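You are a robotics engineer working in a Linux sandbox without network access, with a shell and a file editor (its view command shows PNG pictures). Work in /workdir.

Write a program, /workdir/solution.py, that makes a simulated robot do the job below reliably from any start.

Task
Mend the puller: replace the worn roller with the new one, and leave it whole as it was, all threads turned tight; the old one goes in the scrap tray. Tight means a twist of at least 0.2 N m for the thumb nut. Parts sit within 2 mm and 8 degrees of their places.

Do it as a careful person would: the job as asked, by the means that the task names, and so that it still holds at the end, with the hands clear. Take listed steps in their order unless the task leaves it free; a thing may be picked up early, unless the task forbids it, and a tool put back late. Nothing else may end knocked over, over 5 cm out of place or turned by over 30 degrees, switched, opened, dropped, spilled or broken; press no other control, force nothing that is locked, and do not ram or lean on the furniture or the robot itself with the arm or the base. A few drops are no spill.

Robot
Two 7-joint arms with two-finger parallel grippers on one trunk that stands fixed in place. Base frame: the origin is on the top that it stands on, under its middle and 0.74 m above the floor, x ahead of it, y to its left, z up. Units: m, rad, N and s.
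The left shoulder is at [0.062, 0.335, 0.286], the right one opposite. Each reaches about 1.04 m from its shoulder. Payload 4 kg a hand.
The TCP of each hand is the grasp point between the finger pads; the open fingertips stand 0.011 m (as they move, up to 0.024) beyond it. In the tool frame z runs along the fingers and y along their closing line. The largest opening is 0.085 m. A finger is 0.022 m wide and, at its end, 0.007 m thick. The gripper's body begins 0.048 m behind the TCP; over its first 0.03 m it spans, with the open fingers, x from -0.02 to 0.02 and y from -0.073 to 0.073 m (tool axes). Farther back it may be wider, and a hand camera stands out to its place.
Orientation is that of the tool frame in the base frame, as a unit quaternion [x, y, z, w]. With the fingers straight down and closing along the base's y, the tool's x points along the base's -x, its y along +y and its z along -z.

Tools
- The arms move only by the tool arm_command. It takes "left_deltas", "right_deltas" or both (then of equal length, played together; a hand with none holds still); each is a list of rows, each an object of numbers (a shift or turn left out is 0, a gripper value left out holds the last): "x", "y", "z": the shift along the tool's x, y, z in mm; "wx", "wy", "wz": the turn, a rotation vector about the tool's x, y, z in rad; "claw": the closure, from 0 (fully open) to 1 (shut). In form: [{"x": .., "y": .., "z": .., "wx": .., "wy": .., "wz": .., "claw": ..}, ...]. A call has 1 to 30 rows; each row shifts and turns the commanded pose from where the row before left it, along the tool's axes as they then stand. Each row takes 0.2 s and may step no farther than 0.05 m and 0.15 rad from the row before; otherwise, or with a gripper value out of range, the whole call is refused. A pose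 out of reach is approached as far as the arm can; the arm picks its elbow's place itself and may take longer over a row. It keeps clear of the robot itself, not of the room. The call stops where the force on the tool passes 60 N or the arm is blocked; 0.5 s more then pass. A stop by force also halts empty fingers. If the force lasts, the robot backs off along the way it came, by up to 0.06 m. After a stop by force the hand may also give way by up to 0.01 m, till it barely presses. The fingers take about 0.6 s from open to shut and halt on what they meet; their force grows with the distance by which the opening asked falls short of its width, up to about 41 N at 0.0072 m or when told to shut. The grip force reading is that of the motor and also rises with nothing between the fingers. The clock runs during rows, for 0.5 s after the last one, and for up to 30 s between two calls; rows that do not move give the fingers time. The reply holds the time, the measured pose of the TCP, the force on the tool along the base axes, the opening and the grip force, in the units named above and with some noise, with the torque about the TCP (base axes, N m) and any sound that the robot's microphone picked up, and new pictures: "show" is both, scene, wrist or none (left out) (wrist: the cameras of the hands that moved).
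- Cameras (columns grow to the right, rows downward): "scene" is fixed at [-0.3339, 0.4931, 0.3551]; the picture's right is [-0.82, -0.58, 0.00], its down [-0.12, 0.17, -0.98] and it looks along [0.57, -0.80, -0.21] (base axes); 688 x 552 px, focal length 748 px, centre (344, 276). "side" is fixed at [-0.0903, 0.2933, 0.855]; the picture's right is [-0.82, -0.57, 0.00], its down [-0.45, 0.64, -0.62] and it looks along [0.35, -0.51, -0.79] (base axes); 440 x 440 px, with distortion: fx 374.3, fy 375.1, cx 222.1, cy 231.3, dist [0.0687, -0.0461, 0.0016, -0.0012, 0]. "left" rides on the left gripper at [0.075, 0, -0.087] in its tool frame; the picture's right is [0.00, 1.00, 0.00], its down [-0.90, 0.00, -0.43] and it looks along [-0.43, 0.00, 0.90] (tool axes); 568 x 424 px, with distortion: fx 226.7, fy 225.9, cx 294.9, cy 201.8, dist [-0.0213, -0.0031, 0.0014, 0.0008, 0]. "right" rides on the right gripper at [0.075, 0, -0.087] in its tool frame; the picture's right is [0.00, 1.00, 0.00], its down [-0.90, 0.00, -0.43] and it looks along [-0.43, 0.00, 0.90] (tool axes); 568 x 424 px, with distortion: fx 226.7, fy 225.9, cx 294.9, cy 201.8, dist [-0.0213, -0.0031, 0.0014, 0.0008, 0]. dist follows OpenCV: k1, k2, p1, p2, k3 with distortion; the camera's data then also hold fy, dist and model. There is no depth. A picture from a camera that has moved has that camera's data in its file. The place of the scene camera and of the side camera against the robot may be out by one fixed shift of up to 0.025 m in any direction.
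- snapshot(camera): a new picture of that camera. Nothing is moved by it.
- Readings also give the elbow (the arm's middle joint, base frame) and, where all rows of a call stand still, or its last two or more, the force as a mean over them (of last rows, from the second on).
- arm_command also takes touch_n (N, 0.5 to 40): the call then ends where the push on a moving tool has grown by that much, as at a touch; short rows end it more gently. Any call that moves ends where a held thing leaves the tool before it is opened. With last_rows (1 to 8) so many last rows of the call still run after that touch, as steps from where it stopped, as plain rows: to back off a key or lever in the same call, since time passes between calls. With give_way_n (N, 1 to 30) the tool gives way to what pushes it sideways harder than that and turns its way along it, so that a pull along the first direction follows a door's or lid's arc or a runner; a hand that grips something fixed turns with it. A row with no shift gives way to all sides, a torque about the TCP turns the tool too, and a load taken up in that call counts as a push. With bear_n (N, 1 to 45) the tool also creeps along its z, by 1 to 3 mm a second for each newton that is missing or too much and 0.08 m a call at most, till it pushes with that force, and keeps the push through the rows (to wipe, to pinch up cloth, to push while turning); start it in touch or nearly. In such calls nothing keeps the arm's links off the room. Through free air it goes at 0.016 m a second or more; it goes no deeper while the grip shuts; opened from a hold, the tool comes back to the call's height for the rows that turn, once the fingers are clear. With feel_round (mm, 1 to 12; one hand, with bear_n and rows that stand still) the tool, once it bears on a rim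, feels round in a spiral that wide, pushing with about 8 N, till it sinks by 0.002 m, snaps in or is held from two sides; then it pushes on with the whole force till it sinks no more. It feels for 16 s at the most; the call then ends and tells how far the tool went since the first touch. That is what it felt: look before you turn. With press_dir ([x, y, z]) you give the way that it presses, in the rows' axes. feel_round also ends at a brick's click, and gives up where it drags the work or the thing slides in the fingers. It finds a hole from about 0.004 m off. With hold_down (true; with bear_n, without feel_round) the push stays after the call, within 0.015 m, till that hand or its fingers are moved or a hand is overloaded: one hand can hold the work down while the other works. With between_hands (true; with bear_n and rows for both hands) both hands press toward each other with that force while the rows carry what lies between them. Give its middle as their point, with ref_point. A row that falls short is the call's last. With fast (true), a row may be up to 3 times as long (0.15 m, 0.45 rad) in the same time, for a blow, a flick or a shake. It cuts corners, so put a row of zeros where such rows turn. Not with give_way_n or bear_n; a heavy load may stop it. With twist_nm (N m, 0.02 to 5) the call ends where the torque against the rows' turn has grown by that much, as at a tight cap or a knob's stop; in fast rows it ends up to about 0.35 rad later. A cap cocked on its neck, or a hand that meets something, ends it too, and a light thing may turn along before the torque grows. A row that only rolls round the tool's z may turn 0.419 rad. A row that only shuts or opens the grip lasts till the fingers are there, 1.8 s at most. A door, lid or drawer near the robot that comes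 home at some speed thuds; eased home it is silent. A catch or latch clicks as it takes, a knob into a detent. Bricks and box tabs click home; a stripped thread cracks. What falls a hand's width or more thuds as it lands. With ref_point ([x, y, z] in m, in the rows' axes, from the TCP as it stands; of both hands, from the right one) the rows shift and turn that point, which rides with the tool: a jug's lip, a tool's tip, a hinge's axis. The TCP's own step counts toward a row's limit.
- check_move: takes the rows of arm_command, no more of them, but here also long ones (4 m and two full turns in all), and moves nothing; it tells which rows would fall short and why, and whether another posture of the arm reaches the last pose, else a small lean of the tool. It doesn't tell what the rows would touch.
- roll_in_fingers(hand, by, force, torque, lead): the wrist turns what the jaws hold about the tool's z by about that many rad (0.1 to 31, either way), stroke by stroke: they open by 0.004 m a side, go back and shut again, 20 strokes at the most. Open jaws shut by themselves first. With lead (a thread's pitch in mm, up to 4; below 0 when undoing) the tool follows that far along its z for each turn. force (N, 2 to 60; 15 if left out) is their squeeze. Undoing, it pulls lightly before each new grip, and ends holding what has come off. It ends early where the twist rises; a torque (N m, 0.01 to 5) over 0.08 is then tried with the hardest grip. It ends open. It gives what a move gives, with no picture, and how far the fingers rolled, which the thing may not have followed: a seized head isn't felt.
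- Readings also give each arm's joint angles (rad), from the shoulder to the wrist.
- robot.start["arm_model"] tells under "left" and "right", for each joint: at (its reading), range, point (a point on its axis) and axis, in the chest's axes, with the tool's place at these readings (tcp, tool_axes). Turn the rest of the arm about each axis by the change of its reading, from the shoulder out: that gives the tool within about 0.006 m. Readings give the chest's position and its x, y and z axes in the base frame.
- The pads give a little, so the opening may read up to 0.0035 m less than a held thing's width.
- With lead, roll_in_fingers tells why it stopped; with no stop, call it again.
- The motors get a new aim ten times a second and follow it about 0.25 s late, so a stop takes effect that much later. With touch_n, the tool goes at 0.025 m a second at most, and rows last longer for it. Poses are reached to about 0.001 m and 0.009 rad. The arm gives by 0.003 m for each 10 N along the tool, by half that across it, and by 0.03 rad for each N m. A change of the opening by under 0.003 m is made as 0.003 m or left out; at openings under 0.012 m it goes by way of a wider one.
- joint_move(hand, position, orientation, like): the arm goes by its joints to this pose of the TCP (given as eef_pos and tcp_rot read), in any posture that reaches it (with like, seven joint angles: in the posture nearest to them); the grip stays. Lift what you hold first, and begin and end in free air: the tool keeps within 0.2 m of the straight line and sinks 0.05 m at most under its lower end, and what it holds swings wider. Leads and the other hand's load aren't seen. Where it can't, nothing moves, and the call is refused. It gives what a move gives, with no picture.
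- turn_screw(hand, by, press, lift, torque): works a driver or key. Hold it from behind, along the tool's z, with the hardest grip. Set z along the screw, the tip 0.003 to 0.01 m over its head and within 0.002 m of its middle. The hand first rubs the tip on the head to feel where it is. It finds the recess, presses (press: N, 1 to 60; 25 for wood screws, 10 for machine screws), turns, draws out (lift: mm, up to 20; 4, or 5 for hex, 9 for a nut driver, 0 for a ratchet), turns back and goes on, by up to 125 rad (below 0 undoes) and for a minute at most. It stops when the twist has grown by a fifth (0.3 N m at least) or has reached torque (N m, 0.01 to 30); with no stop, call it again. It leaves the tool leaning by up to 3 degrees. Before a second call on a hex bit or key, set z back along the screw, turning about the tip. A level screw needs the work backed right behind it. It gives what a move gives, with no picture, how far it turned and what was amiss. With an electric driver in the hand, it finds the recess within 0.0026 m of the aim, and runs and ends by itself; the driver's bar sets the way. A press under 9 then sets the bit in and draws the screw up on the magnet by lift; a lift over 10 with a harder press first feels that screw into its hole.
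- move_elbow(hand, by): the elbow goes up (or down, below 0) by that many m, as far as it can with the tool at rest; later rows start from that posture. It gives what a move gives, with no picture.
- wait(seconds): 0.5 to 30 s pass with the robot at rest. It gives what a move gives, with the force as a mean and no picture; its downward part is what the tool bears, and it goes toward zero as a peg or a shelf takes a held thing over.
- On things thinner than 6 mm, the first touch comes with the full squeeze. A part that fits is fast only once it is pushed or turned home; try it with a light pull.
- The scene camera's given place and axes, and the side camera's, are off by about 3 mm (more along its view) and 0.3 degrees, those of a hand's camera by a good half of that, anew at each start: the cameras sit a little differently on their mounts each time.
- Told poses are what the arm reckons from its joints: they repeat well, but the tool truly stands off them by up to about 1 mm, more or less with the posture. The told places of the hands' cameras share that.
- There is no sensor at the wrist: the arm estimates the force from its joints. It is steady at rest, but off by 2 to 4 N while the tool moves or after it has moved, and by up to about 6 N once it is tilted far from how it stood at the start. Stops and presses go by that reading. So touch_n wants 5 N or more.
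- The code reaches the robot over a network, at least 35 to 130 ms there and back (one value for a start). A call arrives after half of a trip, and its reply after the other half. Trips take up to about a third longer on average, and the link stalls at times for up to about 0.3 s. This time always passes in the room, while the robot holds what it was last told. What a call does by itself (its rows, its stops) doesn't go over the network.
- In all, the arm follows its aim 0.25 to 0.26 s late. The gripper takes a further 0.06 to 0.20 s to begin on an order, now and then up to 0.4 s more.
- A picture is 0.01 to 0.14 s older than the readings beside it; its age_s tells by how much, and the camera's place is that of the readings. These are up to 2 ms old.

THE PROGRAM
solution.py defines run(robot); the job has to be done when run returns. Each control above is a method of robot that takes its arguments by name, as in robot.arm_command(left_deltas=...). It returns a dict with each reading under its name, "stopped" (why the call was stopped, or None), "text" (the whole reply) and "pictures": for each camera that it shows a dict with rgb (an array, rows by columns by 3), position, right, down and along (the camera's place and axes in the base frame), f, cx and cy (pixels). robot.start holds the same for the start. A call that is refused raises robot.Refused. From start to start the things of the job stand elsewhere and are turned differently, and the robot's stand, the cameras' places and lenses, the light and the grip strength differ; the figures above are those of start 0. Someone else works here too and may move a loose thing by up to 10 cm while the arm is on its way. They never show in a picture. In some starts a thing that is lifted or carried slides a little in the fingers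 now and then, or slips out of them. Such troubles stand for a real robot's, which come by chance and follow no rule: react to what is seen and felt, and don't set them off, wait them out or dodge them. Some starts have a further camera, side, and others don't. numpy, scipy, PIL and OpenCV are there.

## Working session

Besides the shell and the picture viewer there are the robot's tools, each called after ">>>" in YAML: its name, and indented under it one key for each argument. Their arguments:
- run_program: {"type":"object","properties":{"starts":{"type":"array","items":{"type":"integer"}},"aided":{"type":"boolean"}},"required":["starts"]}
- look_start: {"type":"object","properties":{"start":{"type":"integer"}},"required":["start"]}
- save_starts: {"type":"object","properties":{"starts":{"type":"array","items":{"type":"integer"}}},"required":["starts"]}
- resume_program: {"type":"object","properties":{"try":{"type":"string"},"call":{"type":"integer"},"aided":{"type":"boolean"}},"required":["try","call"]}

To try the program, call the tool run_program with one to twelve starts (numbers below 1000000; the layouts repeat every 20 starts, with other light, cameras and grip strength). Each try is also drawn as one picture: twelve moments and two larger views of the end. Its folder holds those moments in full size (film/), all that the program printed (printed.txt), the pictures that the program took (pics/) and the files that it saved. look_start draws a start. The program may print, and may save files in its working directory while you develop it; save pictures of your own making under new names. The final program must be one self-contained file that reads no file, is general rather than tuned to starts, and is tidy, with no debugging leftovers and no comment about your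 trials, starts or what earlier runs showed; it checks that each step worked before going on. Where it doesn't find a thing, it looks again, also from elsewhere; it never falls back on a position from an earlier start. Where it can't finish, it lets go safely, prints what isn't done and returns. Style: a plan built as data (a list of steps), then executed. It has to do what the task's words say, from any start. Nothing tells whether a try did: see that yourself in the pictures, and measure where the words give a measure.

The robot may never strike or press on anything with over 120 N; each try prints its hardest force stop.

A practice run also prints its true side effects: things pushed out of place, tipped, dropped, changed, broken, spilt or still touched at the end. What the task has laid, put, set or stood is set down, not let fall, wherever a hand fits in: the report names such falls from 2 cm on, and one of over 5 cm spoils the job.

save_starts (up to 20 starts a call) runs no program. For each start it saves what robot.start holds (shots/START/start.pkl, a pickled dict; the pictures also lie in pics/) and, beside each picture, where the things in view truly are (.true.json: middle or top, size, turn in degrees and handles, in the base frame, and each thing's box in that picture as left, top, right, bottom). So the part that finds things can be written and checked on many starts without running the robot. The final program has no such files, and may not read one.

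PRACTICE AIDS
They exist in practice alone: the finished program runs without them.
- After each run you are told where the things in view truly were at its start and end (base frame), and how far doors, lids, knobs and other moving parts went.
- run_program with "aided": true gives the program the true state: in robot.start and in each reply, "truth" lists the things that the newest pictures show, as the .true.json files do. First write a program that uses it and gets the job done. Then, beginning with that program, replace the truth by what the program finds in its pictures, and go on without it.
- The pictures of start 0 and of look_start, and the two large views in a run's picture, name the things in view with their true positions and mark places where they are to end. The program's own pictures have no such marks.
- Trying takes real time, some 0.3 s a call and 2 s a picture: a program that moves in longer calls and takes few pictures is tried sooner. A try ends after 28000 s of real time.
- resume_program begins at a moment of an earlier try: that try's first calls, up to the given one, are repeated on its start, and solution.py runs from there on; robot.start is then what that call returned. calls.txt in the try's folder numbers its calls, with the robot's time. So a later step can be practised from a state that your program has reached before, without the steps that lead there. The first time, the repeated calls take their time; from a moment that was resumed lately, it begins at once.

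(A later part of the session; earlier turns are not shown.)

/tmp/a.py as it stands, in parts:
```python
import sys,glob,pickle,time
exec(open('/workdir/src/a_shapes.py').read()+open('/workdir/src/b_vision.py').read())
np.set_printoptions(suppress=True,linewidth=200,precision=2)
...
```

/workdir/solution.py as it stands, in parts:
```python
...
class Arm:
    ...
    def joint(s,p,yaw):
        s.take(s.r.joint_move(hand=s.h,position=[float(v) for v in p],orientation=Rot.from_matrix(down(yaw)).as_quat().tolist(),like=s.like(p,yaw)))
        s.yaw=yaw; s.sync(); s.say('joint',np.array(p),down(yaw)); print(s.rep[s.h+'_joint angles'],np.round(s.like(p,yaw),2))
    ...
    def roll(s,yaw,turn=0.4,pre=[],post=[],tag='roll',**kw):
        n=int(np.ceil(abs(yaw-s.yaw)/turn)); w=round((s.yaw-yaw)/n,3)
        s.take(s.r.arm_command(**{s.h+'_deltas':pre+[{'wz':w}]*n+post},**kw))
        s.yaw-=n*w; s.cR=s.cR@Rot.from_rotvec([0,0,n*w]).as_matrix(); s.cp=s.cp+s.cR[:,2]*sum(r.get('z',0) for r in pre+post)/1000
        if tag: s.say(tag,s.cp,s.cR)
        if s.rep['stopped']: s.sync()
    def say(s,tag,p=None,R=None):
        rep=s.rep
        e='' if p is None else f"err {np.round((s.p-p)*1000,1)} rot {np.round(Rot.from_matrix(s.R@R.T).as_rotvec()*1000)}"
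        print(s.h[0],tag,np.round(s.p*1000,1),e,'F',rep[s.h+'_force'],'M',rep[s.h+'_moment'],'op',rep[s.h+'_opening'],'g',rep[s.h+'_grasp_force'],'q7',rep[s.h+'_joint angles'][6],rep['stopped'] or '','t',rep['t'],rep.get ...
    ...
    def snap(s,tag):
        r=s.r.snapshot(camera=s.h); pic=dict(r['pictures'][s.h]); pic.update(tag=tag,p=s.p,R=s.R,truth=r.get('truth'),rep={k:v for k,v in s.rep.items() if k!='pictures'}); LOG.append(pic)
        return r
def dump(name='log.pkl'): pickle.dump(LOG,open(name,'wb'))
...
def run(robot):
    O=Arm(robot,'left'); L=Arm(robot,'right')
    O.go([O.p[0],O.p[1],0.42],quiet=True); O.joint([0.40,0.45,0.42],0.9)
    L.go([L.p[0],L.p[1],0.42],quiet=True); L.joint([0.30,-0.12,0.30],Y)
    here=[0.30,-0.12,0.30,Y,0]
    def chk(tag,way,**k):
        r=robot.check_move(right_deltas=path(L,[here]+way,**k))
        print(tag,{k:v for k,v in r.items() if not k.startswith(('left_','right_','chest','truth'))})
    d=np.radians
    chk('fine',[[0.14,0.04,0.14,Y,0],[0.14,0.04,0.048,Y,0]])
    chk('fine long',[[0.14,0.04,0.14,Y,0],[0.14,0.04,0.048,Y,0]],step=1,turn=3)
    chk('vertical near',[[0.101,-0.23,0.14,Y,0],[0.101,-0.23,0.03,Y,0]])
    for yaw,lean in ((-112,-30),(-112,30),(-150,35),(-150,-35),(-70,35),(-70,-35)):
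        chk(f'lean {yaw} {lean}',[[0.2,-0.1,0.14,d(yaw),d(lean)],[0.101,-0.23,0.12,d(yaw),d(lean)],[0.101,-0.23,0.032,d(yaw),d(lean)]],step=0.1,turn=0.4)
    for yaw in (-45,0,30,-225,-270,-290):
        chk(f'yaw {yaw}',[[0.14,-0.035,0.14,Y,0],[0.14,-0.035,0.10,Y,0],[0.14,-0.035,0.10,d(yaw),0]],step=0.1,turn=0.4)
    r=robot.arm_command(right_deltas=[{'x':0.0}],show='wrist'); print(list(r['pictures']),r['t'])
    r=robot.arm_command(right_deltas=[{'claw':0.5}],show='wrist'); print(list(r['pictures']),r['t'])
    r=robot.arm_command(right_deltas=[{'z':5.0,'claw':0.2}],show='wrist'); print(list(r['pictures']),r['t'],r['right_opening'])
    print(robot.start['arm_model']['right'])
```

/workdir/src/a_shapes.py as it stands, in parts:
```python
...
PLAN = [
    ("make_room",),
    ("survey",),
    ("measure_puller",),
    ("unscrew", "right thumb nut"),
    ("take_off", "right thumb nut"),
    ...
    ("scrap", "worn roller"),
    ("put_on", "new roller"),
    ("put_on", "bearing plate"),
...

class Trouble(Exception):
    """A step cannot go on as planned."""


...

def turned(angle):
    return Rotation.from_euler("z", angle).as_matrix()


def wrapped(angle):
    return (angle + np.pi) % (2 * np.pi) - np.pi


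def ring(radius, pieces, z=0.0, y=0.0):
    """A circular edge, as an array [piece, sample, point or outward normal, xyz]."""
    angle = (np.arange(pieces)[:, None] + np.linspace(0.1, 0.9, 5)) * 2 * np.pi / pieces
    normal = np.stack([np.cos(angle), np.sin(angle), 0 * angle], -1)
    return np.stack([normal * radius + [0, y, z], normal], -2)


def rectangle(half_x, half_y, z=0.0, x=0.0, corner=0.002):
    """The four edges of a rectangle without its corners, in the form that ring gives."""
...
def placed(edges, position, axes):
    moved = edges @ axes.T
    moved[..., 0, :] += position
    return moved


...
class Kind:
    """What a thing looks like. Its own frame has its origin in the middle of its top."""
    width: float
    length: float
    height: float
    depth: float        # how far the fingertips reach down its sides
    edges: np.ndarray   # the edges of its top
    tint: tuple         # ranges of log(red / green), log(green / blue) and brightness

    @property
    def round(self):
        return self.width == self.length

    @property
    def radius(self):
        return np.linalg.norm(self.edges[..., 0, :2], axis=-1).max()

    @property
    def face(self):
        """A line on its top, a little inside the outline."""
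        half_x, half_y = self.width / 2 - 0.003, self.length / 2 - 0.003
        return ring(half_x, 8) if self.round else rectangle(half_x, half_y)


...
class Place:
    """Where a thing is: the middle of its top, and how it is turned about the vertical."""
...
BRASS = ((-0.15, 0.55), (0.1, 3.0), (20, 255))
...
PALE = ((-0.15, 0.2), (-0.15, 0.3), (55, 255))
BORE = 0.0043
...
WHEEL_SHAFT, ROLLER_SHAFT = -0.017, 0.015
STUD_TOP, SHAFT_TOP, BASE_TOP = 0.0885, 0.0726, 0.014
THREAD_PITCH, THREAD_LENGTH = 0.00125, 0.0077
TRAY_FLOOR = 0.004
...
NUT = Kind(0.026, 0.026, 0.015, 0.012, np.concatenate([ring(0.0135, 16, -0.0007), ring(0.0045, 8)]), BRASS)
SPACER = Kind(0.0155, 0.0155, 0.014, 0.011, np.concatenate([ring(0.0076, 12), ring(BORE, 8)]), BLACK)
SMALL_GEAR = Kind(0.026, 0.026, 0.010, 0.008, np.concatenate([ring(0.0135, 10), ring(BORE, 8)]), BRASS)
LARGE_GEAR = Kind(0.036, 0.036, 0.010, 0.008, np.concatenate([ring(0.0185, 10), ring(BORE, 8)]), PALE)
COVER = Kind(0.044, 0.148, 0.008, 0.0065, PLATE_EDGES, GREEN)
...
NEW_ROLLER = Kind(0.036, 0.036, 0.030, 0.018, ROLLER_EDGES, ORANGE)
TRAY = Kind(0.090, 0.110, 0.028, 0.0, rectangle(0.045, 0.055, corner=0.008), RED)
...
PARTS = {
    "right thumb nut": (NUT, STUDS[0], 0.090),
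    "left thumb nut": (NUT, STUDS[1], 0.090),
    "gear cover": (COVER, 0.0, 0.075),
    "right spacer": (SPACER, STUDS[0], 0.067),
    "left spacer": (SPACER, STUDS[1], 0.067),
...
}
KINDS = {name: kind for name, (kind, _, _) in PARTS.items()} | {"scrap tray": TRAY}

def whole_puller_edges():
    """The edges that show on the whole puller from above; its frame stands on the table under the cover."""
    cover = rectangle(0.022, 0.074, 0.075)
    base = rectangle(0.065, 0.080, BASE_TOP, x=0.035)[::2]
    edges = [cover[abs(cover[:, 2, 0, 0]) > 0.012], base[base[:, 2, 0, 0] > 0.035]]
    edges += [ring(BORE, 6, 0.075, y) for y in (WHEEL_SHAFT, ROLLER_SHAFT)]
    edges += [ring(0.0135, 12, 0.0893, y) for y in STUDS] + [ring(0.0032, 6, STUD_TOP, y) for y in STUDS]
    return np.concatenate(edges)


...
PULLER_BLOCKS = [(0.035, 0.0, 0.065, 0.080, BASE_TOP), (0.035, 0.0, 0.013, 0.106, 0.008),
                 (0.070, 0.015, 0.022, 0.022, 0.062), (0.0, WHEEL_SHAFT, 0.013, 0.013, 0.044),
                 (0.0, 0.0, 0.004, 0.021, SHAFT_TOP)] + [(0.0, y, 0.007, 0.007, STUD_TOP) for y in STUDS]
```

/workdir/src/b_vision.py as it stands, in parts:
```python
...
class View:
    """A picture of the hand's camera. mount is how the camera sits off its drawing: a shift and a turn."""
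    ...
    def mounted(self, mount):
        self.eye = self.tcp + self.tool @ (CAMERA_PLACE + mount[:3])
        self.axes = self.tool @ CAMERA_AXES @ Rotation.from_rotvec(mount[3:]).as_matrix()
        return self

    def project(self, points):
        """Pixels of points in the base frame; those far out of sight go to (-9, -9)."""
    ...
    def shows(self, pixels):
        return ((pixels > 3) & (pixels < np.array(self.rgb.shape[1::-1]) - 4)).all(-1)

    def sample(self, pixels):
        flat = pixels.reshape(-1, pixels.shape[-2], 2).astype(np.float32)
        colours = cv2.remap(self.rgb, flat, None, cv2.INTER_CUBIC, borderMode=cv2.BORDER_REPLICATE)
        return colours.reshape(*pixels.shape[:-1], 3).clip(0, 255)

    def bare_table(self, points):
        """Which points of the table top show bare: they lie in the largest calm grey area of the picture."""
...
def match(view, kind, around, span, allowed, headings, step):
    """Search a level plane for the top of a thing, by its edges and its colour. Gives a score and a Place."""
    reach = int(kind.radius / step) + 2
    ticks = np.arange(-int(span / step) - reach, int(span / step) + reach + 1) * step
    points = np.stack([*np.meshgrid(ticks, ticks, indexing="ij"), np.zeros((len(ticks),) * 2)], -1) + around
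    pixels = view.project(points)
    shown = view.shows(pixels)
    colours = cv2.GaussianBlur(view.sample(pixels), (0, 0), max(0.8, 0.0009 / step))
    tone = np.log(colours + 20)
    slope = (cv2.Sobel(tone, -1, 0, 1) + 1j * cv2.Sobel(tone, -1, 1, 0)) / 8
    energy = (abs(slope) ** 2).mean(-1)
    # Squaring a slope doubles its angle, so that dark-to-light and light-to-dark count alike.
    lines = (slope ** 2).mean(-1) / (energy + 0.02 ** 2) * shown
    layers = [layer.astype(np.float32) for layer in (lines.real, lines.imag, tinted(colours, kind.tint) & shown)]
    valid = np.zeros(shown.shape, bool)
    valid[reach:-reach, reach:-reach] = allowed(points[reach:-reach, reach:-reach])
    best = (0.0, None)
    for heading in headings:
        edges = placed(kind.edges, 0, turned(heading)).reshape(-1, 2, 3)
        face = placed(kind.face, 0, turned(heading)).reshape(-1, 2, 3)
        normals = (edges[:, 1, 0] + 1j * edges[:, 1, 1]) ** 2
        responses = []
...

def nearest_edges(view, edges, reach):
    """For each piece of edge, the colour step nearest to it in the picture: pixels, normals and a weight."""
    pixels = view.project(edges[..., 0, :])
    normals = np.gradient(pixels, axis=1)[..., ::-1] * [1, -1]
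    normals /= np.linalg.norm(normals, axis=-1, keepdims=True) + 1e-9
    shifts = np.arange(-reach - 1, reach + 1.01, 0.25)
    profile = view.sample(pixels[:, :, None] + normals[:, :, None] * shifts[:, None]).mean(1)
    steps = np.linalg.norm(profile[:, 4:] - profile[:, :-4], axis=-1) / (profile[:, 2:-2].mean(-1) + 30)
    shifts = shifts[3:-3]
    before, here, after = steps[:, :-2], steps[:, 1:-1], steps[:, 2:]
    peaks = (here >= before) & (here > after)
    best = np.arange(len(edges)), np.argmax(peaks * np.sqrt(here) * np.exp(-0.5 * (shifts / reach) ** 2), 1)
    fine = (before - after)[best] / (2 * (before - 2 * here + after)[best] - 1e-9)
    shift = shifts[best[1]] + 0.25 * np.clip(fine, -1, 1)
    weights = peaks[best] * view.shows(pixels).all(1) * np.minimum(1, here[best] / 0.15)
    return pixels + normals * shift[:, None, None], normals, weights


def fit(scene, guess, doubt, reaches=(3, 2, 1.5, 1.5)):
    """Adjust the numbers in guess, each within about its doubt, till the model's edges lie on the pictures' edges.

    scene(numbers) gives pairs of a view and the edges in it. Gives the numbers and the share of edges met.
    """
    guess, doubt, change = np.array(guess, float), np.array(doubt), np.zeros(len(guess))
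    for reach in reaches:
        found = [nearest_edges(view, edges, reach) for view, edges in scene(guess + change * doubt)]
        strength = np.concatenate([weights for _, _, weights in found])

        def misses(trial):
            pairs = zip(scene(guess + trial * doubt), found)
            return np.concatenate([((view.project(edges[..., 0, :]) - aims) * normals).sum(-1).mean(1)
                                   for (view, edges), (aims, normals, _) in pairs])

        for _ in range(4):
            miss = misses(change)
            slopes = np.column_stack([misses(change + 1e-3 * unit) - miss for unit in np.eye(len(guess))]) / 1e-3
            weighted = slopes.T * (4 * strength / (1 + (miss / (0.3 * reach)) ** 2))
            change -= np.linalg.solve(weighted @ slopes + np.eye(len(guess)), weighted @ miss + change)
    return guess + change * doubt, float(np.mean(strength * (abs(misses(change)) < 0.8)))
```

```bash
cd /workdir; python3 - <<'E'
s=open('src/b_vision.py').read()
s=s.replace('''    energy = (abs(slope) ** 2).mean(-1)
    # Squaring a slope doubles its angle, so that dark-to-light and light-to-dark count alike.
    lines = (slope ** 2).mean(-1) / (energy + 0.02 ** 2) * shown
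''','''    energy = (abs(slope) ** 2).mean(-1).astype(np.float32) + 1e-9
    sharp = np.clip(2 * (1 - 0.8 * cv2.GaussianBlur(energy, (0, 0), 3) / energy), 0, 1)
    # Squaring a slope doubles its angle, so that dark-to-light and light-to-dark count alike.
    lines = (slope ** 2).mean(-1) / (energy + 0.015 ** 2) * sharp * shown
''')
s=s.replace("def nearest_edges(view, edges, reach):","def nearest_edges(view, edges, reach, blur):")
s=s.replace('''    shifts = np.arange(-reach - 1, reach + 1.01, 0.25)
    profile = view.sample(pixels[:, :, None] + normals[:, :, None] * shifts[:, None]).mean(1)
''','''    shifts = np.arange(-reach - 3, reach + 3.01, 0.25)
    profile = view.sample(pixels[:, :, None] + normals[:, :, None] * shifts[:, None]).mean(1)
    profile = ndimage.gaussian_filter1d(profile, blur / 0.25, axis=1, mode="nearest")[:, 8:-8]
''').replace("shifts = shifts[3:-3]","shifts = shifts[11:-11]")
s=s.replace("def fit(scene, guess, doubt, reaches=(3, 2, 1.5, 1.5)):","def fit(scene, guess, doubt, reaches=(3, 2, 1.5, 1.5), blur=0.3):").replace("nearest_edges(view, edges, reach) for","nearest_edges(view, edges, reach, blur) for")
open('src/b_vision.py','w').write(s)
s=open('src/a_shapes.py').read()
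s=s.replace("np.linspace(0.1, 0.9, 5)","SAMPLES").replace('''def turned(angle):''','''SAMPLES = (np.arange(9) + 0.5) / 9


def turned(angle):''')
s=s.replace('''        """A line on its top, a little inside the outline."""
        half_x, half_y = self.width / 2 - 0.003, self.length / 2 - 0.003
        return ring(half_x, 8) if self.round else rectangle(half_x, half_y)
''','''        """Lines on its top, between the outline and the bore."""
        if self.round:
            return np.concatenate([ring(share * self.width, 3) for share in (0.28, 0.35, 0.42)])
        return np.concatenate([rectangle(self.width / 2 - gap, self.length / 2 - gap) for gap in (0.003, 0.012)])
''')
open('src/a_shapes.py','w').write(s)
E
python3 /tmp/a.py | tail -22
cat > /tmp/b.py <<'E'
import sys,glob,pickle,time
exec(open('/workdir/src/a_shapes.py').read()+open('/workdir/src/b_vision.py').read())
np.set_printoptions(suppress=True,linewidth=200,precision=2)
L=pickle.load(open('runs/007_start5/log.pkl','rb'))+pickle.load(open('runs/008_start5/log.pkl','rb'))
mount=np.array([0.73,-0.76,-3.24,1.42,1.15,0.53])/1000
for name,c,R,idx in (('large',(0.2095,0.2145),0.0185,[48+1,63,64,66+8,66+11]),('small',(0.2095,0.1645),0.0135,[43,48,49,54,55,62,63,64,66+4,66+8,66+11])):
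  for blur in (0.3,0.8,1.3):
   for nr,nh in ((10,8),(8,12),(1,12)):
    E=np.concatenate([ring(R,nr),ring(BORE,nh)][nr==1:]); out=[]
    for i in idx:
        if name=='large' and i==77: continue
        v=View(L[i],L[i]['p'],mount)
        if not v.shows(v.project(np.array([*c,0.01]))): continue
        x,q=fit(lambda x:[(v,placed(E,[x[0],x[1],0.01],np.eye(3)))],c,[0.003,0.003],blur=blur); out.append([*(x-c)*1000,q])
    out=np.array(out); print(name,blur,nr,nh,len(out),out.mean(0),out.std(0), out[:,0].round(1),out[:,1].round(1))
E
python3 /tmp/b.py
```

```text
thumb nut parked      [ 0.  0. 49.] [0.83]  0.01   0.87   0.14   0.00   0.15   0.01   0.00    [-0.53 -0.65 -0.  ] 0.82
thumb nut parked      [-0. -1. 49.] [0.82]  0.02   0.85   0.14   0.00   0.17   0.01   0.00    [-1.05 -0.76  0.  ] 0.79
gear cover parked     [-1.  0. 49.]  0.00   0.00   0.00   0.00  [0.90]  0.03   0.00   0.00    [-0.91 -0.86  2.06] 1.00 flip 0.88
spacer parked         [ 0.  1. 50.]  0.00  [0.77]  0.00   0.43   0.00   0.18   0.00   0.00    [-0.83 -0.35 -0.  ] 0.86
spacer parked         [-0. -0. 50.]  0.00  [0.76]  0.00   0.45   0.00   0.20   0.00   0.00    [-0.85 -0.52  0.  ] 0.88
small gear parked     [-1.  0. 51.]  0.73   0.02  [0.75]  0.12   0.00   0.11   0.01   0.00    [-0.48 -0.86  0.  ] 0.75
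large gear parked     [-0.  0. 50.]  0.29   0.01   0.42  [0.92]  0.00   0.19   0.00   0.00    [-1.13 -1.38  0.  ] 0.66
bearing plate parked  [-1. -0. 49.]  0.00   0.01   0.00   0.16   0.00  [0.90]  0.00   0.00    [-0.6  -0.43 -0.62] 0.95 flip 0.81
worn roller parked    [-0.  1. 50.]  0.31   0.20   0.23   0.00   0.00   0.02  [0.58]  0.00    [-0.19  0.24  0.  ] 0.86
roller before         [-1. -1. 40.]  0.15   0.00   0.06   0.02   0.00   0.11   0.00  [0.68]   [-0.48  0.08 -0.  ] 0.81
bearing plate before  [-0.  0. 39.]  0.00   0.02   0.00   0.11   0.00  [0.86]  0.00   0.00    [-0.85 -0.48 -1.14] 0.93 flip 0.81
large gear before     [-0. -1. 40.]  0.29   0.01   0.43  [0.85]  0.00   0.17   0.00   0.00    [-1.27 -1.46  0.  ] 0.70
small gear before     [-1.  0. 40.]  0.76   0.01  [0.78]  0.15   0.00   0.12   0.00   0.00    [-0.71 -0.88 -0.  ] 0.61
spacer before         [-0.  0. 40.]  0.00  [0.70]  0.00   0.43   0.00   0.22   0.00   0.00    [-0.85 -0.57  0.  ] 0.95
spacer before         [-1.  2. 41.]  0.00  [0.75]  0.00   0.49   0.00   0.18   0.00   0.00    [-0.7  -0.81  0.  ] 0.80
gear cover before     [-0. -0. 39.]  0.00   0.00   0.00   0.00  [0.91]  0.03   0.00   0.00    [-0.8  -0.87  2.19] 1.00 flip 0.88
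thumb nut before      [-1. -0. 39.] [0.79]  0.02   0.82   0.14   0.00   0.17   0.01   0.00    [-0.95 -0.53 -0.  ] 0.79
thumb nut before      [ 0. -0. 39.] [0.80]  0.01   0.85   0.12   0.00   0.17   0.01   0.00    [-0.65 -0.94  0.  ] 0.85
bare z 0.14 | 0.31/0.43 [212. 162.] | 0.22/0.29  | 0.39/0.32 [290. 164.] | 0.00/0.45 [198. 100.] | 0.64/0.31 [126.  55.] | 0.67/0.35 [193.   9.] | 0.00/0.08  | 0.64/0.05 
bare z 0.11 | 0.95/0.79 [212. 164.] | 0.55/0.29  | 0.77/0.97 [290. 164.] | 0.51/0.54 [198. 100.] | 0.69/0.30  | 0.41/0.32 [196. 115.] | 0.00/0.07  | 0.59/0.12 
bare z 0.11 | 0.74/0.73 [210. 162.] | 0.58/0.30 [248.  88.] | 0.80/0.73 [292. 168.] | 0.94/0.47 [196.  98.] | 0.00/0.00  | 0.81/0.47 [196.  72.] | 0.00/0.03  | 0.57/0.01 
bare z 0.30 | 0.93/0.84 [211. 163.] | 0.62/0.23  | 0.88/0.89 [290. 166.] | 0.23/0.47 [196. -20.] | 0.94/0.47 [126.  55.] | 0.44/0.26  | 0.00/0.01  | 0.71/0.01 
large 0.3 10 8 4 [ 0.13 -0.53  0.57] [0.16 0.38 0.14] [ 0.4  0.  -0.1  0.2] [-0.9 -0.  -0.3 -0.9]
large 0.3 8 12 4 [ 0.06 -0.2   0.54] [0.5  0.67 0.1 ] [ 0.4 -0.8  0.1  0.5] [-0.9  0.6  0.3 -0.9]
large 0.3 1 12 4 [0.14 0.2  0.73] [0.45 0.56 0.11] [ 0.5 -0.6  0.2  0.5] [-0.5  0.6  0.9 -0.2]
large 0.8 10 8 4 [-0.02 -0.12  0.55] [0.29 0.49 0.08] [ 0.3 -0.1 -0.5  0.2] [-0.4  0.5  0.2 -0.7]
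large 0.8 8 12 4 [-0.05 -0.12  0.54] [0.52 0.55 0.11] [ 0.5 -0.8 -0.3  0.4] [-0.6  0.6  0.2 -0.7]
large 0.8 1 12 4 [0.13 0.12 0.6 ] [0.43 0.62 0.04] [ 0.4 -0.6  0.3  0.5] [-0.5  0.7  0.8 -0.5]
large 1.3 10 8 4 [-0.13 -0.03  0.48] [0.33 0.11 0.03] [ 0.3 -0.6 -0.3  0.1] [-0.1 -0.2  0.1 -0. ]
large 1.3 8 12 4 [-0.1   0.03  0.46] [0.23 0.12 0.06] [ 0.2 -0.4 -0.3  0.1] [ 0.1 -0.2  0.2  0. ]
large 1.3 1 12 4 [0.12 0.09 0.54] [0.46 0.66 0.07] [ 0.2 -0.7  0.5  0.4] [-0.5  0.8  0.7 -0.7]
small 0.3 10 8 8 [0.55 0.13 0.65] [0.41 0.33 0.12] [ 1.   0.5  1.  -0.   0.1  0.1  0.9  0.8] [-0.3  0.2  0.1  0.6  0.3  0.4  0.2 -0.4]
small 0.3 8 12 8 [0.64 0.01 0.71] [0.37 0.35 0.11] [1.1 0.6 1.1 0.  0.1 0.6 0.7 0.9] [-0.3  0.1 -0.   0.5  0.2  0.3 -0.1 -0.6]
small 0.3 1 12 8 [ 0.68 -0.03  0.94] [0.38 0.37 0.12] [ 1.   0.9  1.1  0.2 -0.   0.4  0.9  0.8] [-0.2 -0.1 -0.4  0.6  0.   0.5 -0.3 -0.4]
small 0.8 10 8 8 [0.58 0.25 0.65] [0.36 0.24 0.11] [ 0.9  0.6  1.  -0.   0.2  0.3  0.8  0.8] [-0.1  0.4  0.1  0.7  0.3  0.5  0.2 -0. ]
small 0.8 8 12 8 [0.65 0.06 0.69] [0.36 0.33 0.08] [1.  0.6 1.  0.  0.1 0.8 0.7 0.9] [-0.2  0.2  0.1  0.6  0.2  0.3 -0.  -0.6]
small 0.8 1 12 8 [ 0.64 -0.06  0.89] [0.33 0.4  0.12] [1.  0.7 1.  0.3 0.  0.5 0.8 0.8] [-0.1 -0.1 -0.4  0.7 -0.1  0.4 -0.4 -0.5]
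small 1.3 10 8 8 [0.66 0.34 0.61] [0.34 0.21 0.1 ] [ 1.   0.8  1.  -0.   0.3  0.5  0.8  0.9] [0.3 0.5 0.2 0.8 0.3 0.2 0.3 0.2]
small 1.3 8 12 8 [0.66 0.21 0.64] [0.36 0.22 0.08] [1.1 0.6 1.  0.1 0.1 0.7 0.7 0.9] [ 0.   0.4  0.2  0.7 -0.   0.2  0.1  0.1]
small 1.3 1 12 8 [ 0.54 -0.11  0.65] [0.3  0.43 0.15] [1.  0.5 0.8 0.4 0.  0.2 0.6 0.8] [-0.1 -0.  -0.4  0.9 -0.2  0.1 -0.5 -0.5]
```

```bash
cd /workdir; df -h /workdir | tail -1; python3 - <<'E'
s=open('src/a_shapes.py').read()
s=s.replace('''    tint: tuple         # ranges of log(red / green), log(green / blue) and brightness
''','''    tint: tuple         # ranges of log(red / green), log(green / blue) and brightness
    blur: float = 0.3   # in pixels; teeth make a soft outline
''')
s=s.replace("ring(BORE, 8)]), BRASS)\nLARGE","ring(BORE, 8)]), BRASS, 1.3)\nLARGE").replace("ring(BORE, 8)]), PALE)","ring(BORE, 8)]), PALE, 1.3)")
s=s.replace('''        return np.concatenate([rectangle(self.width / 2 - gap, self.length / 2 - gap) for gap in (0.003, 0.012)])
''','''        return np.concatenate([rectangle(self.width / 2 - gap, self.length / 2 - gap) for gap in (0.003, 0.012)])

    @property
    def foot(self):
        """Points on the outline of its underside."""
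        outline = ring(self.width / 2, 16) if self.round else rectangle(self.width / 2, self.length / 2, corner=0)
        return outline[:, 4, 0] - [0, 0, self.height]
''')
s=s.replace("cover[abs(cover[:, 2, 0, 0]) > 0.012], base[base[:, 2, 0, 0] > 0.035]","cover[abs(cover[:, 4, 0, 0]) > 0.012], base[base[:, 4, 0, 0] > 0.035]")
s=s.replace('''class Trouble(Exception):
    """A step cannot go on as planned."""
''','''ATTEMPTS = 8


class Trouble(Exception):
    """A step cannot go on as planned."""
''').replace(''']


ATTEMPTS''',''']
ATTEMPTS''')
open('src/a_shapes.py','w').write(s)
E
cat > src/c_arm.py <<'E'

# ---------------------------------------------------------------- moving
# A pose is [x, y, z, yaw, lean]: the fingers point down, turned by yaw and leant about their closing line.

FULL_OPENING = 0.0853
WRIST_OFFSET, UPPER_ARM, FOREARM = 0.309, 0.4208, 0.3143
UP = np.array([0, 0, 1.0, 0, 0])


def tool_axes(poses):
    angles = np.asarray(poses)[..., 3:] + [0, np.pi]
    return Rotation.from_euler("ZY", angles.reshape(-1, 2)).as_matrix().reshape(*angles.shape[:-1], 3, 3)


def fingertip(opening):
    """How far the fingertips stand beyond the TCP; they swing forward as they close."""
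    return 0.93 * np.sqrt(0.05714 ** 2 - (opening / 2 - 0.0049) ** 2) - 0.029


def hand_balls(opening):
    """The hand as balls in the tool's frame: x, y, z and radius."""
    half, tip = opening / 2, fingertip(opening)
    balls = [(x, half + 0.0035, tip - back, 0.005) for x in (-0.007, 0, 0.007) for back in (0.005, 0.015, 0.026)]
    balls += [(0, half + 0.008, tip - 0.044, 0.015), (0, half / 2 + 0.030, -0.052, 0.019), (0, 0.05, -0.072, 0.021)]
    balls += [(x, -y, z, radius) for x, y, z, radius in balls]
    balls += [(0, 0, -0.075, 0.025), (0, 0, -0.11, 0.042)] + [(0, 0, z, 0.048) for z in (-0.16, -0.21, -0.26, -0.31)]
    return np.array(balls + [(0.082, 0, -0.1, 0.028), (0.05, 0, -0.12, 0.02)])


class Arm:
    """One arm. It keeps track of the commanded pose, which rows are relative to and which is not told."""

    def __init__(self, robot, hand):
        self.robot, self.hand = robot, hand
        joints = np.array(robot.start["arm_model"][hand]["point"]) + robot.start["chest position"]
        self.shoulder = np.array([*joints[0, :2], joints[1, 2]])
        self.pose = np.zeros(5)
        self.read(robot.start)
        self.restart()

    def read(self, reply):
        self.reply = reply
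        self.tcp = np.array(reply[f"{self.hand}_eef_pos"])
        self.axes = Rotation.from_quat(reply[f"{self.hand}_tcp_rot"]).as_matrix()
        self.opening = reply[f"{self.hand}_opening"]
        self.twist = reply[f"{self.hand}_moment"][2]

    def restart(self):
        """Take the measured pose for the commanded one, as the robot does after a stop."""
        self.aim, self.aim_axes = self.tcp.copy(), self.axes.copy()
        yaw = np.arctan2(-self.axes[0, 1], self.axes[1, 1])
        lean = np.arctan2(self.axes[2, 0], -self.axes[2, 2])
        self.pose = np.array([*self.tcp, self.pose[3] + wrapped(yaw - self.pose[3]), lean])

    def call(self, control, **arguments):
        try:
            return getattr(self.robot, control)(**arguments)
        except self.robot.Refused as refusal:
            raise Trouble(f"{control} was refused: {refusal}") from refusal

    def send(self, rows, **options):
        """Play rows, in as many calls as they need. Tells whether they were stopped."""
        for first in range(0, len(rows), 30):
            self.read(self.call("arm_command", **{f"{self.hand}_deltas": rows[first:first + 30]}, **options))
            if self.reply["stopped"]:
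                self.restart()
                return True
        return False

    def rows(self, way, step=0.04, turn=0.14):
        """Rows through the poses of way, and where they leave the commanded pose. Shifts count in 0.1 mm."""
        rows, start, position, axes = [], self.pose, self.aim, self.aim_axes
        for end in way:
            count = int(max(np.linalg.norm((end - start)[:3]) / step, np.linalg.norm((end - start)[3:]) / turn)) + 1
            for pose in np.linspace(start, end, count + 1)[1:]:
                shift = np.round(1000 * (pose[:3] - position) @ axes, 1)
                rotation = np.round(Rotation.from_matrix(axes.T @ tool_axes(pose)).as_rotvec(), 3)
                rows.append(dict(zip(("x", "y", "z", "wx", "wy", "wz"), map(float, (*shift, *rotation)))))
                position, axes = position + axes @ shift / 1000, axes @ Rotation.from_rotvec(rotation).as_matrix()
            start = end
        return rows, position, axes

    def push(self, pose, step=0.04, **options):
        """Go straight to a pose where something may be in the way. Tells whether the move was stopped."""
        rows, position, axes = self.rows([pose], step)
        if self.send(rows, **options):
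            return True
        self.pose, self.aim, self.aim_axes = pose.copy(), position, axes
        return False

    def move(self, pose, step=0.04, **options):
        """Go straight to a pose through free air, and check that the tool is there."""
        if self.push(pose, step, **options):
            raise Trouble(self.reply["stopped"])
        turn = Rotation.from_matrix(self.axes @ self.aim_axes.T).as_rotvec()
        if np.linalg.norm(self.tcp - self.aim) > 0.004 or np.linalg.norm(turn) > 0.04:
            self.restart()
            raise Trouble("the arm fell short")
        self.aim = self.aim + 0.25 * (self.tcp - self.aim)
        self.aim_axes = Rotation.from_rotvec(0.25 * turn).as_matrix() @ self.aim_axes

    def roll(self, angle, opening=None, before=0.0, after=0.0, rate=0.4, **options):
        """Set the fingers, turn about the vertical, and rise before and after that. Tells whether it was stopped."""
        count = int(abs(angle) / rate) + 1
        turn, before, after = round(-angle / count, 3), round(before, 4), round(after, 4)
        rows = [] if opening is None else [{"claw": 1 - opening / FULL_OPENING}]
        rows += [{"z": -1000 * before}] * bool(before) + [{"wz": turn}] * count + [{"z": -1000 * after}] * bool(after)
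        if self.send(rows, **options):
            return True
        self.pose = self.pose + [0, 0, before + after, -turn * count, 0]
        self.aim = self.aim - self.aim_axes[:, 2] * (before + after)
        self.aim_axes = self.aim_axes @ turned(turn * count)
        return False

    def fingers(self, opening):
        self.send([{"claw": float(np.clip(1 - opening / FULL_OPENING, 0, 1))}])

    def view(self, mount):
        self.send([{"x": 0.0}], show="wrist")
        return View(self.reply["pictures"][self.hand], self.tcp, mount)

    def wrist(self, poses):
        """From the shoulder to the wrist, and the last joint's angle with the elbow on top."""
        arm = poses[..., :3] - WRIST_OFFSET * tool_axes(poses)[..., 2] - self.shoulder
        return arm, poses[..., 3] + np.pi - np.arctan2(arm[..., 1], arm[..., 0])

    def reaches(self, poses):
        arm, last_joint = self.wrist(poses)
        length = np.linalg.norm(arm, axis=-1)
        return (length > 0.255) & (length < 0.715) & (abs(last_joint) < 2.45) & (np.hypot(*arm[..., :2].T).T > 0.15)

    def can_follow(self, way):
        rows, _, _ = self.rows(way, step=0.12, turn=0.5)
        return "short" not in self.call("check_move", **{f"{self.hand}_deltas": rows[:30]})["text"]

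    def unfold(self, pose):
        """Go to an upright pose by the joints, into the posture with the elbow on top."""
        (x, y, z), last_joint = self.wrist(pose)
        elbow = np.arccos((x * x + y * y + z * z - UPPER_ARM ** 2 - FOREARM ** 2) / (2 * UPPER_ARM * FOREARM))
        lift = np.arctan2(np.hypot(x, y), z) - np.arctan2(FOREARM * np.sin(elbow), UPPER_ARM + FOREARM * np.cos(elbow))
        side = -np.sign(self.shoulder[1])
        like = [side * np.arctan2(y, x), lift, 0, elbow, 0, np.pi - lift - elbow, side * wrapped(last_joint)]
        self.read(self.call("joint_move", hand=self.hand, position=pose[:3].tolist(), like=np.array(like).tolist(),
                            orientation=Rotation.from_matrix(tool_axes(pose)).as_quat().tolist()))
        self.pose = pose.copy()
        self.restart()
        if np.linalg.norm(self.tcp - pose[:3]) > 0.01:
            raise Trouble(f"the {self.hand} arm did not get to its place")


class Bench:
    """What is known of the table: where it is bare, where the things are, and how much room they leave."""

    CELL, CORNER = 0.003, np.array([-0.1, -0.55])

    def __init__(self, shoulders):
        ticks = [self.CORNER[axis] + self.CELL * np.arange(count) for axis, count in enumerate((267, 350))]
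        self.points = np.stack([*np.meshgrid(*ticks, indexing="ij"), np.zeros((267, 350))], -1)
        self.bare = np.zeros((267, 350), bool)
        self.gap = None     # signed distance to whatever is neither bare table nor a known thing
        self.robot = [(x, y, 0, 0, 0, 0.052, 0.4) for x, y, _ in shoulders] + [(0, 0, 0, 0, 0, 0.055, 0.12)]
        self.puller = None
        self.places = {}

    def at(self, layer, points):
        cells = np.rint((points[..., :2] - self.CORNER) / self.CELL).astype(int).clip(0, np.array(layer.shape) - 1)
        return layer[cells[..., 0], cells[..., 1]]

    def enclosed(self):
        """The bare table together with whatever stands within it."""
        radius = 0.1 / self.CELL
        return ndimage.distance_transform_edt(ndimage.distance_transform_edt(~self.bare) < radius) > radius - 1

    def on_puller(self, x, y, z):
        return self.puller.top + turned(self.puller.heading) @ [x, y, z]

    def blocks(self, without=()):
        """Known things as blocks with rounded corners: x, y, heading, half sizes, corner radius, top."""
        blocks = [(*self.on_puller(x, y, 0)[:2], self.puller.heading, half_x, half_y, 0, top)
                  for x, y, half_x, half_y, top in PULLER_BLOCKS]
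        for name, place in self.places.items():
            kind = KINDS[name]
            sizes = (0, 0, kind.width / 2) if kind.round else (kind.width / 2, kind.length / 2, 0)
            blocks += [(*place.top[:2], place.heading, *sizes, place.top[2])] * (name not in without)
        return np.array(self.robot + blocks)

    @staticmethod
    def beside(blocks, points):
        """The level distance from each point to each block."""
        x, y, heading, half_x, half_y, corner, _ = blocks.T
        offset = ((points[..., :1] - x) + 1j * (points[..., 1:2] - y)) * np.exp(-1j * heading)
        out_x, out_y = abs(offset.real) - half_x, abs(offset.imag) - half_y
        return np.hypot(out_x.clip(0), out_y.clip(0)) + np.maximum(out_x, out_y).clip(None, 0) - corner

    def map_strangers(self):
        """Whatever is not bare table, nor a known thing or its shadow, is to be kept clear of."""
        strange = ~self.bare & (self.beside(self.blocks(), self.points).min(-1) > 0.03)
        strange = ndimage.binary_opening(strange, iterations=2)
        self.gap = self.CELL * (ndimage.distance_transform_edt(~strange) - ndimage.distance_transform_edt(strange))

    def room(self, poses, balls, without=()):
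        """The least distance between anything on the table and balls that ride on the tool, for each pose."""
        points = poses[:, None, :3] + balls[:, :3] @ tool_axes(poses).swapaxes(1, 2)
        height, blocks = points[..., 2], self.blocks(without)
        beside, above = self.beside(blocks, points), height[..., None] - blocks[:, 6]
        known = np.where((beside > 0) & (above > 0), np.hypot(beside, above), np.maximum(beside, above)).min(-1)
        # Strange things are taken to be 0.11 m high at their edge and to rise steeply from there, up to 0.28 m.
        strange = np.maximum(self.at(self.gap, points) + (height - 0.11).clip(0) / 2, height - 0.28)
        table = np.where(balls[:, 3] > 0.01, height, np.inf)
        return (np.minimum(np.minimum(known, strange), table) - balls[:, 3]).min(-1)

E
cat > src/d_job.py <<'E'

# ---------------------------------------------------------------- the job

SURVEY_SPOTS = [(0.30, -0.20), (0.24, -0.02), (0.24, 0.17)]
FURTHER_SPOTS = [(0.42, 0.05), (0.44, -0.16), (0.36, -0.36), (0.14, 0.04), (0.14, -0.10)]
SURVEY_HEIGHT, CLEAR_HEIGHT, HOVER = 0.33, 0.14, 0.055
SLACK = 0.014       # the fingers open this much wider than a part
HOME_YAW = -np.pi / 2
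YAWS = HOME_YAW + np.radians(np.arange(-240, 136, 15))
LEANS = np.radians(np.arange(-40, 41, 5))
NUDGES = [(0, 0), (0.001, 0), (-0.001, 0), (0, 0.001), (0, -0.001)]
TIGHT = 0.3         # N m; more than is asked, as the wrist's reading is rough


@dataclass
class Hold:
    """How a part sits in the hand: its top and its axes in the tool's frame, and the pose it was taken with."""
    name: str
    top: np.ndarray
    axes: np.ndarray
    turn: float     # the hand's yaw less the part's heading
    lean: float

    @property
    def foot(self):
        return self.top + KINDS[self.name].foot @ self.axes.T

    def poses(self, spots, floor, yaws, leans):
        """The poses that stand the part on floor with its middle over spots."""
        poses = np.stack(np.broadcast_arrays(spots[..., 0], spots[..., 1], floor, yaws, leans), -1).astype(float)
        foot = self.foot @ tool_axes(poses).swapaxes(-1, -2)
        poses[..., :2] -= foot[..., :2].mean(-2)
        poses[..., 2] -= foot[..., 2].min(-1)
        return poses


class Job:
    def __init__(self, robot):
        self.arm, self.idle_arm = Arm(robot, "right"), Arm(robot, "left")
        self.bench = Bench([self.arm.shoulder, self.idle_arm.shoulder])
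        self.places = self.bench.places
        self.mount = np.zeros(6)
        self.hold = None
        self.seated = set()

    # ---- the steps of the plan

    def make_room(self):
        """Raise both hands, put the left one aside and unfold the right arm."""
        for arm, pose in ((self.idle_arm, [0.40, 0.45, 0.42, 0.9, 0]), (self.arm, [0.30, -0.20, 0.38, HOME_YAW, 0])):
            arm.push(arm.pose + UP * (0.42 - arm.pose[2]))
            arm.restart()
            arm.unfold(np.array(pose))

    def survey(self):
        """Look over the table from above: find the puller, the new roller, the tray and the bare places."""
        views, found = [], {}
        wanted = {"gear cover": 0.075, "new roller": NEW_ROLLER.height, "scrap tray": TRAY.height}
        for number, spot in enumerate(SURVEY_SPOTS + FURTHER_SPOTS, 1):
            self.arm.move(np.array([*spot, SURVEY_HEIGHT, HOME_YAW, 0]))
            views.append(self.arm.view(self.mount))
            self.bench.bare |= views[-1].bare_table(self.bench.points)
            if number < len(SURVEY_SPOTS):
                continue
            area = self.bench.enclosed()
            for (name, top), view in product(wanted.items(), views):
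                seen = match(view, KINDS[name], np.array([0.27, -0.05, top]), 0.38,
                             lambda points: self.bench.at(area, points), headings_of(KINDS[name], 0.002), 0.002)
                found[name] = max(found.get(name, seen), seen, key=lambda result: result[0])
            views = []
            if min(score for score, _ in found.values()) > 0.4:
                break
        else:
            raise Trouble("not seen: " + ", ".join(name for name, (score, _) in found.items() if score <= 0.4))
        self.places.update({name: place for name, (_, place) in found.items()})
        cover = self.places["gear cover"]
        self.bench.puller = Place(cover.top * [1, 1, 0], cover.heading)

    def measure_puller(self):
        """Look at the puller with the hand turned three ways, which gives its place and the camera's mount."""
        bench, views, sightings = self.bench, [], []
        for turn, along, height in ((0, 0, 0.19), (0, -0.04, 0.125), (-1, 0, 0.125), (-2, 0.04, 0.125), (0, 0, 0.125)):
            pose = np.array([*bench.on_puller(0, along, height), self.puller_yaw() + turn * np.pi / 2, 0])
            if not views:
                self.arm.move(pose + UP * (SURVEY_HEIGHT - height))
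            self.arm.move(pose)
            views.append(self.arm.view(self.mount))
            headings = bench.puller.heading + np.radians(np.arange(-6, 6.1, 1.5))
            score, place = match(views[-1], COVER, bench.on_puller(0, 0, 0.075), 0.02, anywhere, headings, 0.001)
            sightings += [(*place.top[:2], place.heading)] if score > 0.3 else []
        if len(sightings) < 3:
            raise Trouble("the gear cover does not show from near")
        edges, start = whole_puller_edges(), np.mean(sightings, axis=0)

        def scene(numbers):
            return [(view.mounted(numbers[3:]), placed(edges, [*numbers[:2], 0], turned(numbers[2]))) for view in views]

        fits = [fit(scene, [*start + [0, 0, flip], *np.zeros(6)], [0.01, 0.01, 0.05] + [0.002] * 3 + [0.003] * 3,
                    (7, 5, 3, 2, 1.5, 1.5)) for flip in (0, np.pi)]
        numbers, share = max(fits, key=lambda result: result[1])
        if share < 0.6:
            raise Trouble("the puller does not look as it should")
        bench.puller, self.mount = Place(np.array([*numbers[:2], 0]), numbers[2]), numbers[3:]
        self.seated = set(PARTS) - {"new roller"}
        self.places.update({name: self.seat(name) for name in self.seated})
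        bench.map_strangers()

    def unscrew(self, name):
        """Turn a thumb nut off its thread, half a turn at a stroke, till a light pull lifts it."""
        arm, place = self.arm, self.places[name]
        self.reach_round(name, self.puller_yaw() - 0.75 * np.pi)
        for _ in range(30):
            rise = min(THREAD_PITCH / 2, self.loose_nut_top(name) - place.top[2])
            arm.roll(np.pi, opening=0, after=rise)
            self.check_grip(name)
            place.top[2] += rise
            if rise < THREAD_PITCH / 2 and self.nut_is_free():
                self.take_hold(name)
                return
            arm.roll(-np.pi, opening=NUT.width + 0.01)
        raise Trouble(f"the {name} does not come off")

    def take_off(self, name):
        self.fetch(name)
        self.set_aside()

    def scrap(self, name):
        """Stand a part in the middle of the scrap tray."""
        if name in self.seated:
            self.look_for("scrap tray")
        self.fetch(name)
        for _ in range(4):
            tray = self.places["scrap tray"]
            yaws, leans = np.array(list(product(YAWS, LEANS))).T
            poses = self.hold.poses(tray.top, TRAY_FLOOR, yaws, leans)
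            pose = self.best_of(poses, hand_balls(KINDS[name].width + SLACK), ["scrap tray"])
            self.travel(pose + UP * 0.09)
            if not self.locate(self.arm.view(self.mount), "scrap tray"):
                self.search("scrap tray")
            if np.linalg.norm(self.places["scrap tray"].top - tray.top) < 0.006:
                break
        else:
            raise Trouble("the scrap tray does not stay put")
        self.travel(pose + UP * 0.03)
        self.set_down(pose, Place(np.array([*tray.top[:2], TRAY_FLOOR + KINDS[name].height])))

    def put_on(self, name):
        """Thread a part onto its shaft or studs and lower it onto its seat."""
        arm, kind, seat = self.arm, KINDS[name], self.seat(name)
        if kind is NUT:
            seat.top[2] = self.loose_nut_top(name)
        self.fetch(name)
        if self.hold.lean:
            self.set_aside()
            self.fetch(name)
        entry = SHAFT_TOP if PARTS[name][1] in (WHEEL_SHAFT, ROLLER_SHAFT) else STUD_TOP
        for nudge in NUDGES:
            self.travel(self.over_seat(seat, entry + 0.008))
            self.check_hold()
            shift = np.array([*arm.axes[:2, :2] @ nudge, 0, 0, 0])
            self.carry(self.over_seat(seat, entry + 0.003) + shift, 0.004)
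            arm.push(self.over_seat(seat, entry - 0.005) + shift, 0.002)
            self.check_grip(name)
            if arm.tcp[2] - arm.pose[2] < 0.0025:
                break
            arm.push(self.over_seat(seat, entry + 0.008) + shift, 0.004)
        else:
            self.regrip("does not go on")
        if not kind.round:
            self.check_hold(adopt=False)
        self.set_down(self.over_seat(seat, seat.top[2] - kind.height), seat, on_puller=True)

    def screw_tight(self, name):
        """Run a thumb nut down its thread, half a turn at a stroke, and tighten it."""
        arm, place, seat_top = self.arm, self.places[name], self.seat(name).top[2]
        self.reach_round(name, self.puller_yaw() + 0.25 * np.pi)
        engaged = place.top[2] < self.loose_nut_top(name)
        for _ in range(30):
            press = 0 if engaged else 0.002
            fall = min(THREAD_PITCH / 2, place.top[2] - seat_top)
            start = arm.pose.copy()
            resisted = arm.roll(-np.pi, opening=0, before=-press, after=press - fall, twist_nm=0.25)
            self.check_grip(name)
            engaged = engaged or not self.nut_is_free()
            place.top[2] -= fall * engaged
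            if resisted and self.tighten(start):
                self.places[name] = self.seat(name)
                self.let_go(name)
                return
            arm.roll(start[3] - arm.pose[3], opening=NUT.width + 0.01)
            if resisted or not engaged:
                arm.move(start - UP * fall * engaged)
        raise Trouble(f"the {name} does not get tight")

    def withdraw(self):
        self.travel(np.array([*SURVEY_SPOTS[1], SURVEY_HEIGHT, HOME_YAW, 0]))
        self.arm.fingers(FULL_OPENING)

    # ---- when a step fails

    def back_off(self):
        """Get the hand clear of the work; a part that is no longer in it counts as lying below it."""
        arm = self.arm
        if self.hold and abs(arm.opening - KINDS[self.hold.name].width) > 0.004:
            kind = KINDS[self.hold.name]
            self.places[self.hold.name] = Place(np.array([*arm.tcp[:2], kind.height]), arm.pose[3] - self.hold.turn)
            self.hold = None
        if not self.hold:
            arm.fingers(arm.opening + 0.01)
        if arm.pose[2] < CLEAR_HEIGHT:
            arm.push(arm.pose + UP * (CLEAR_HEIGHT - arm.pose[2]), 0.012)

    def give_up(self):
        """Put down what is in the hand and leave the table."""
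        for move in ([self.set_aside] if self.hold else []) + ([self.withdraw] if self.seated else []):
            try:
                move()
            except Trouble as trouble:
                print(f"While letting go: {trouble}")

    # ---- the puller

    def seat(self, name):
        _, along, top = PARTS[name]
        return Place(self.bench.on_puller(0, along, top), self.bench.puller.heading)

    def loose_nut_top(self, name):
        return self.seat(name).top[2] + THREAD_LENGTH

    def puller_yaw(self):
        """The yaw at which the fingers close across the puller."""
        return HOME_YAW + wrapped(2 * self.bench.puller.heading) / 2

    def over_seat(self, seat, floor):
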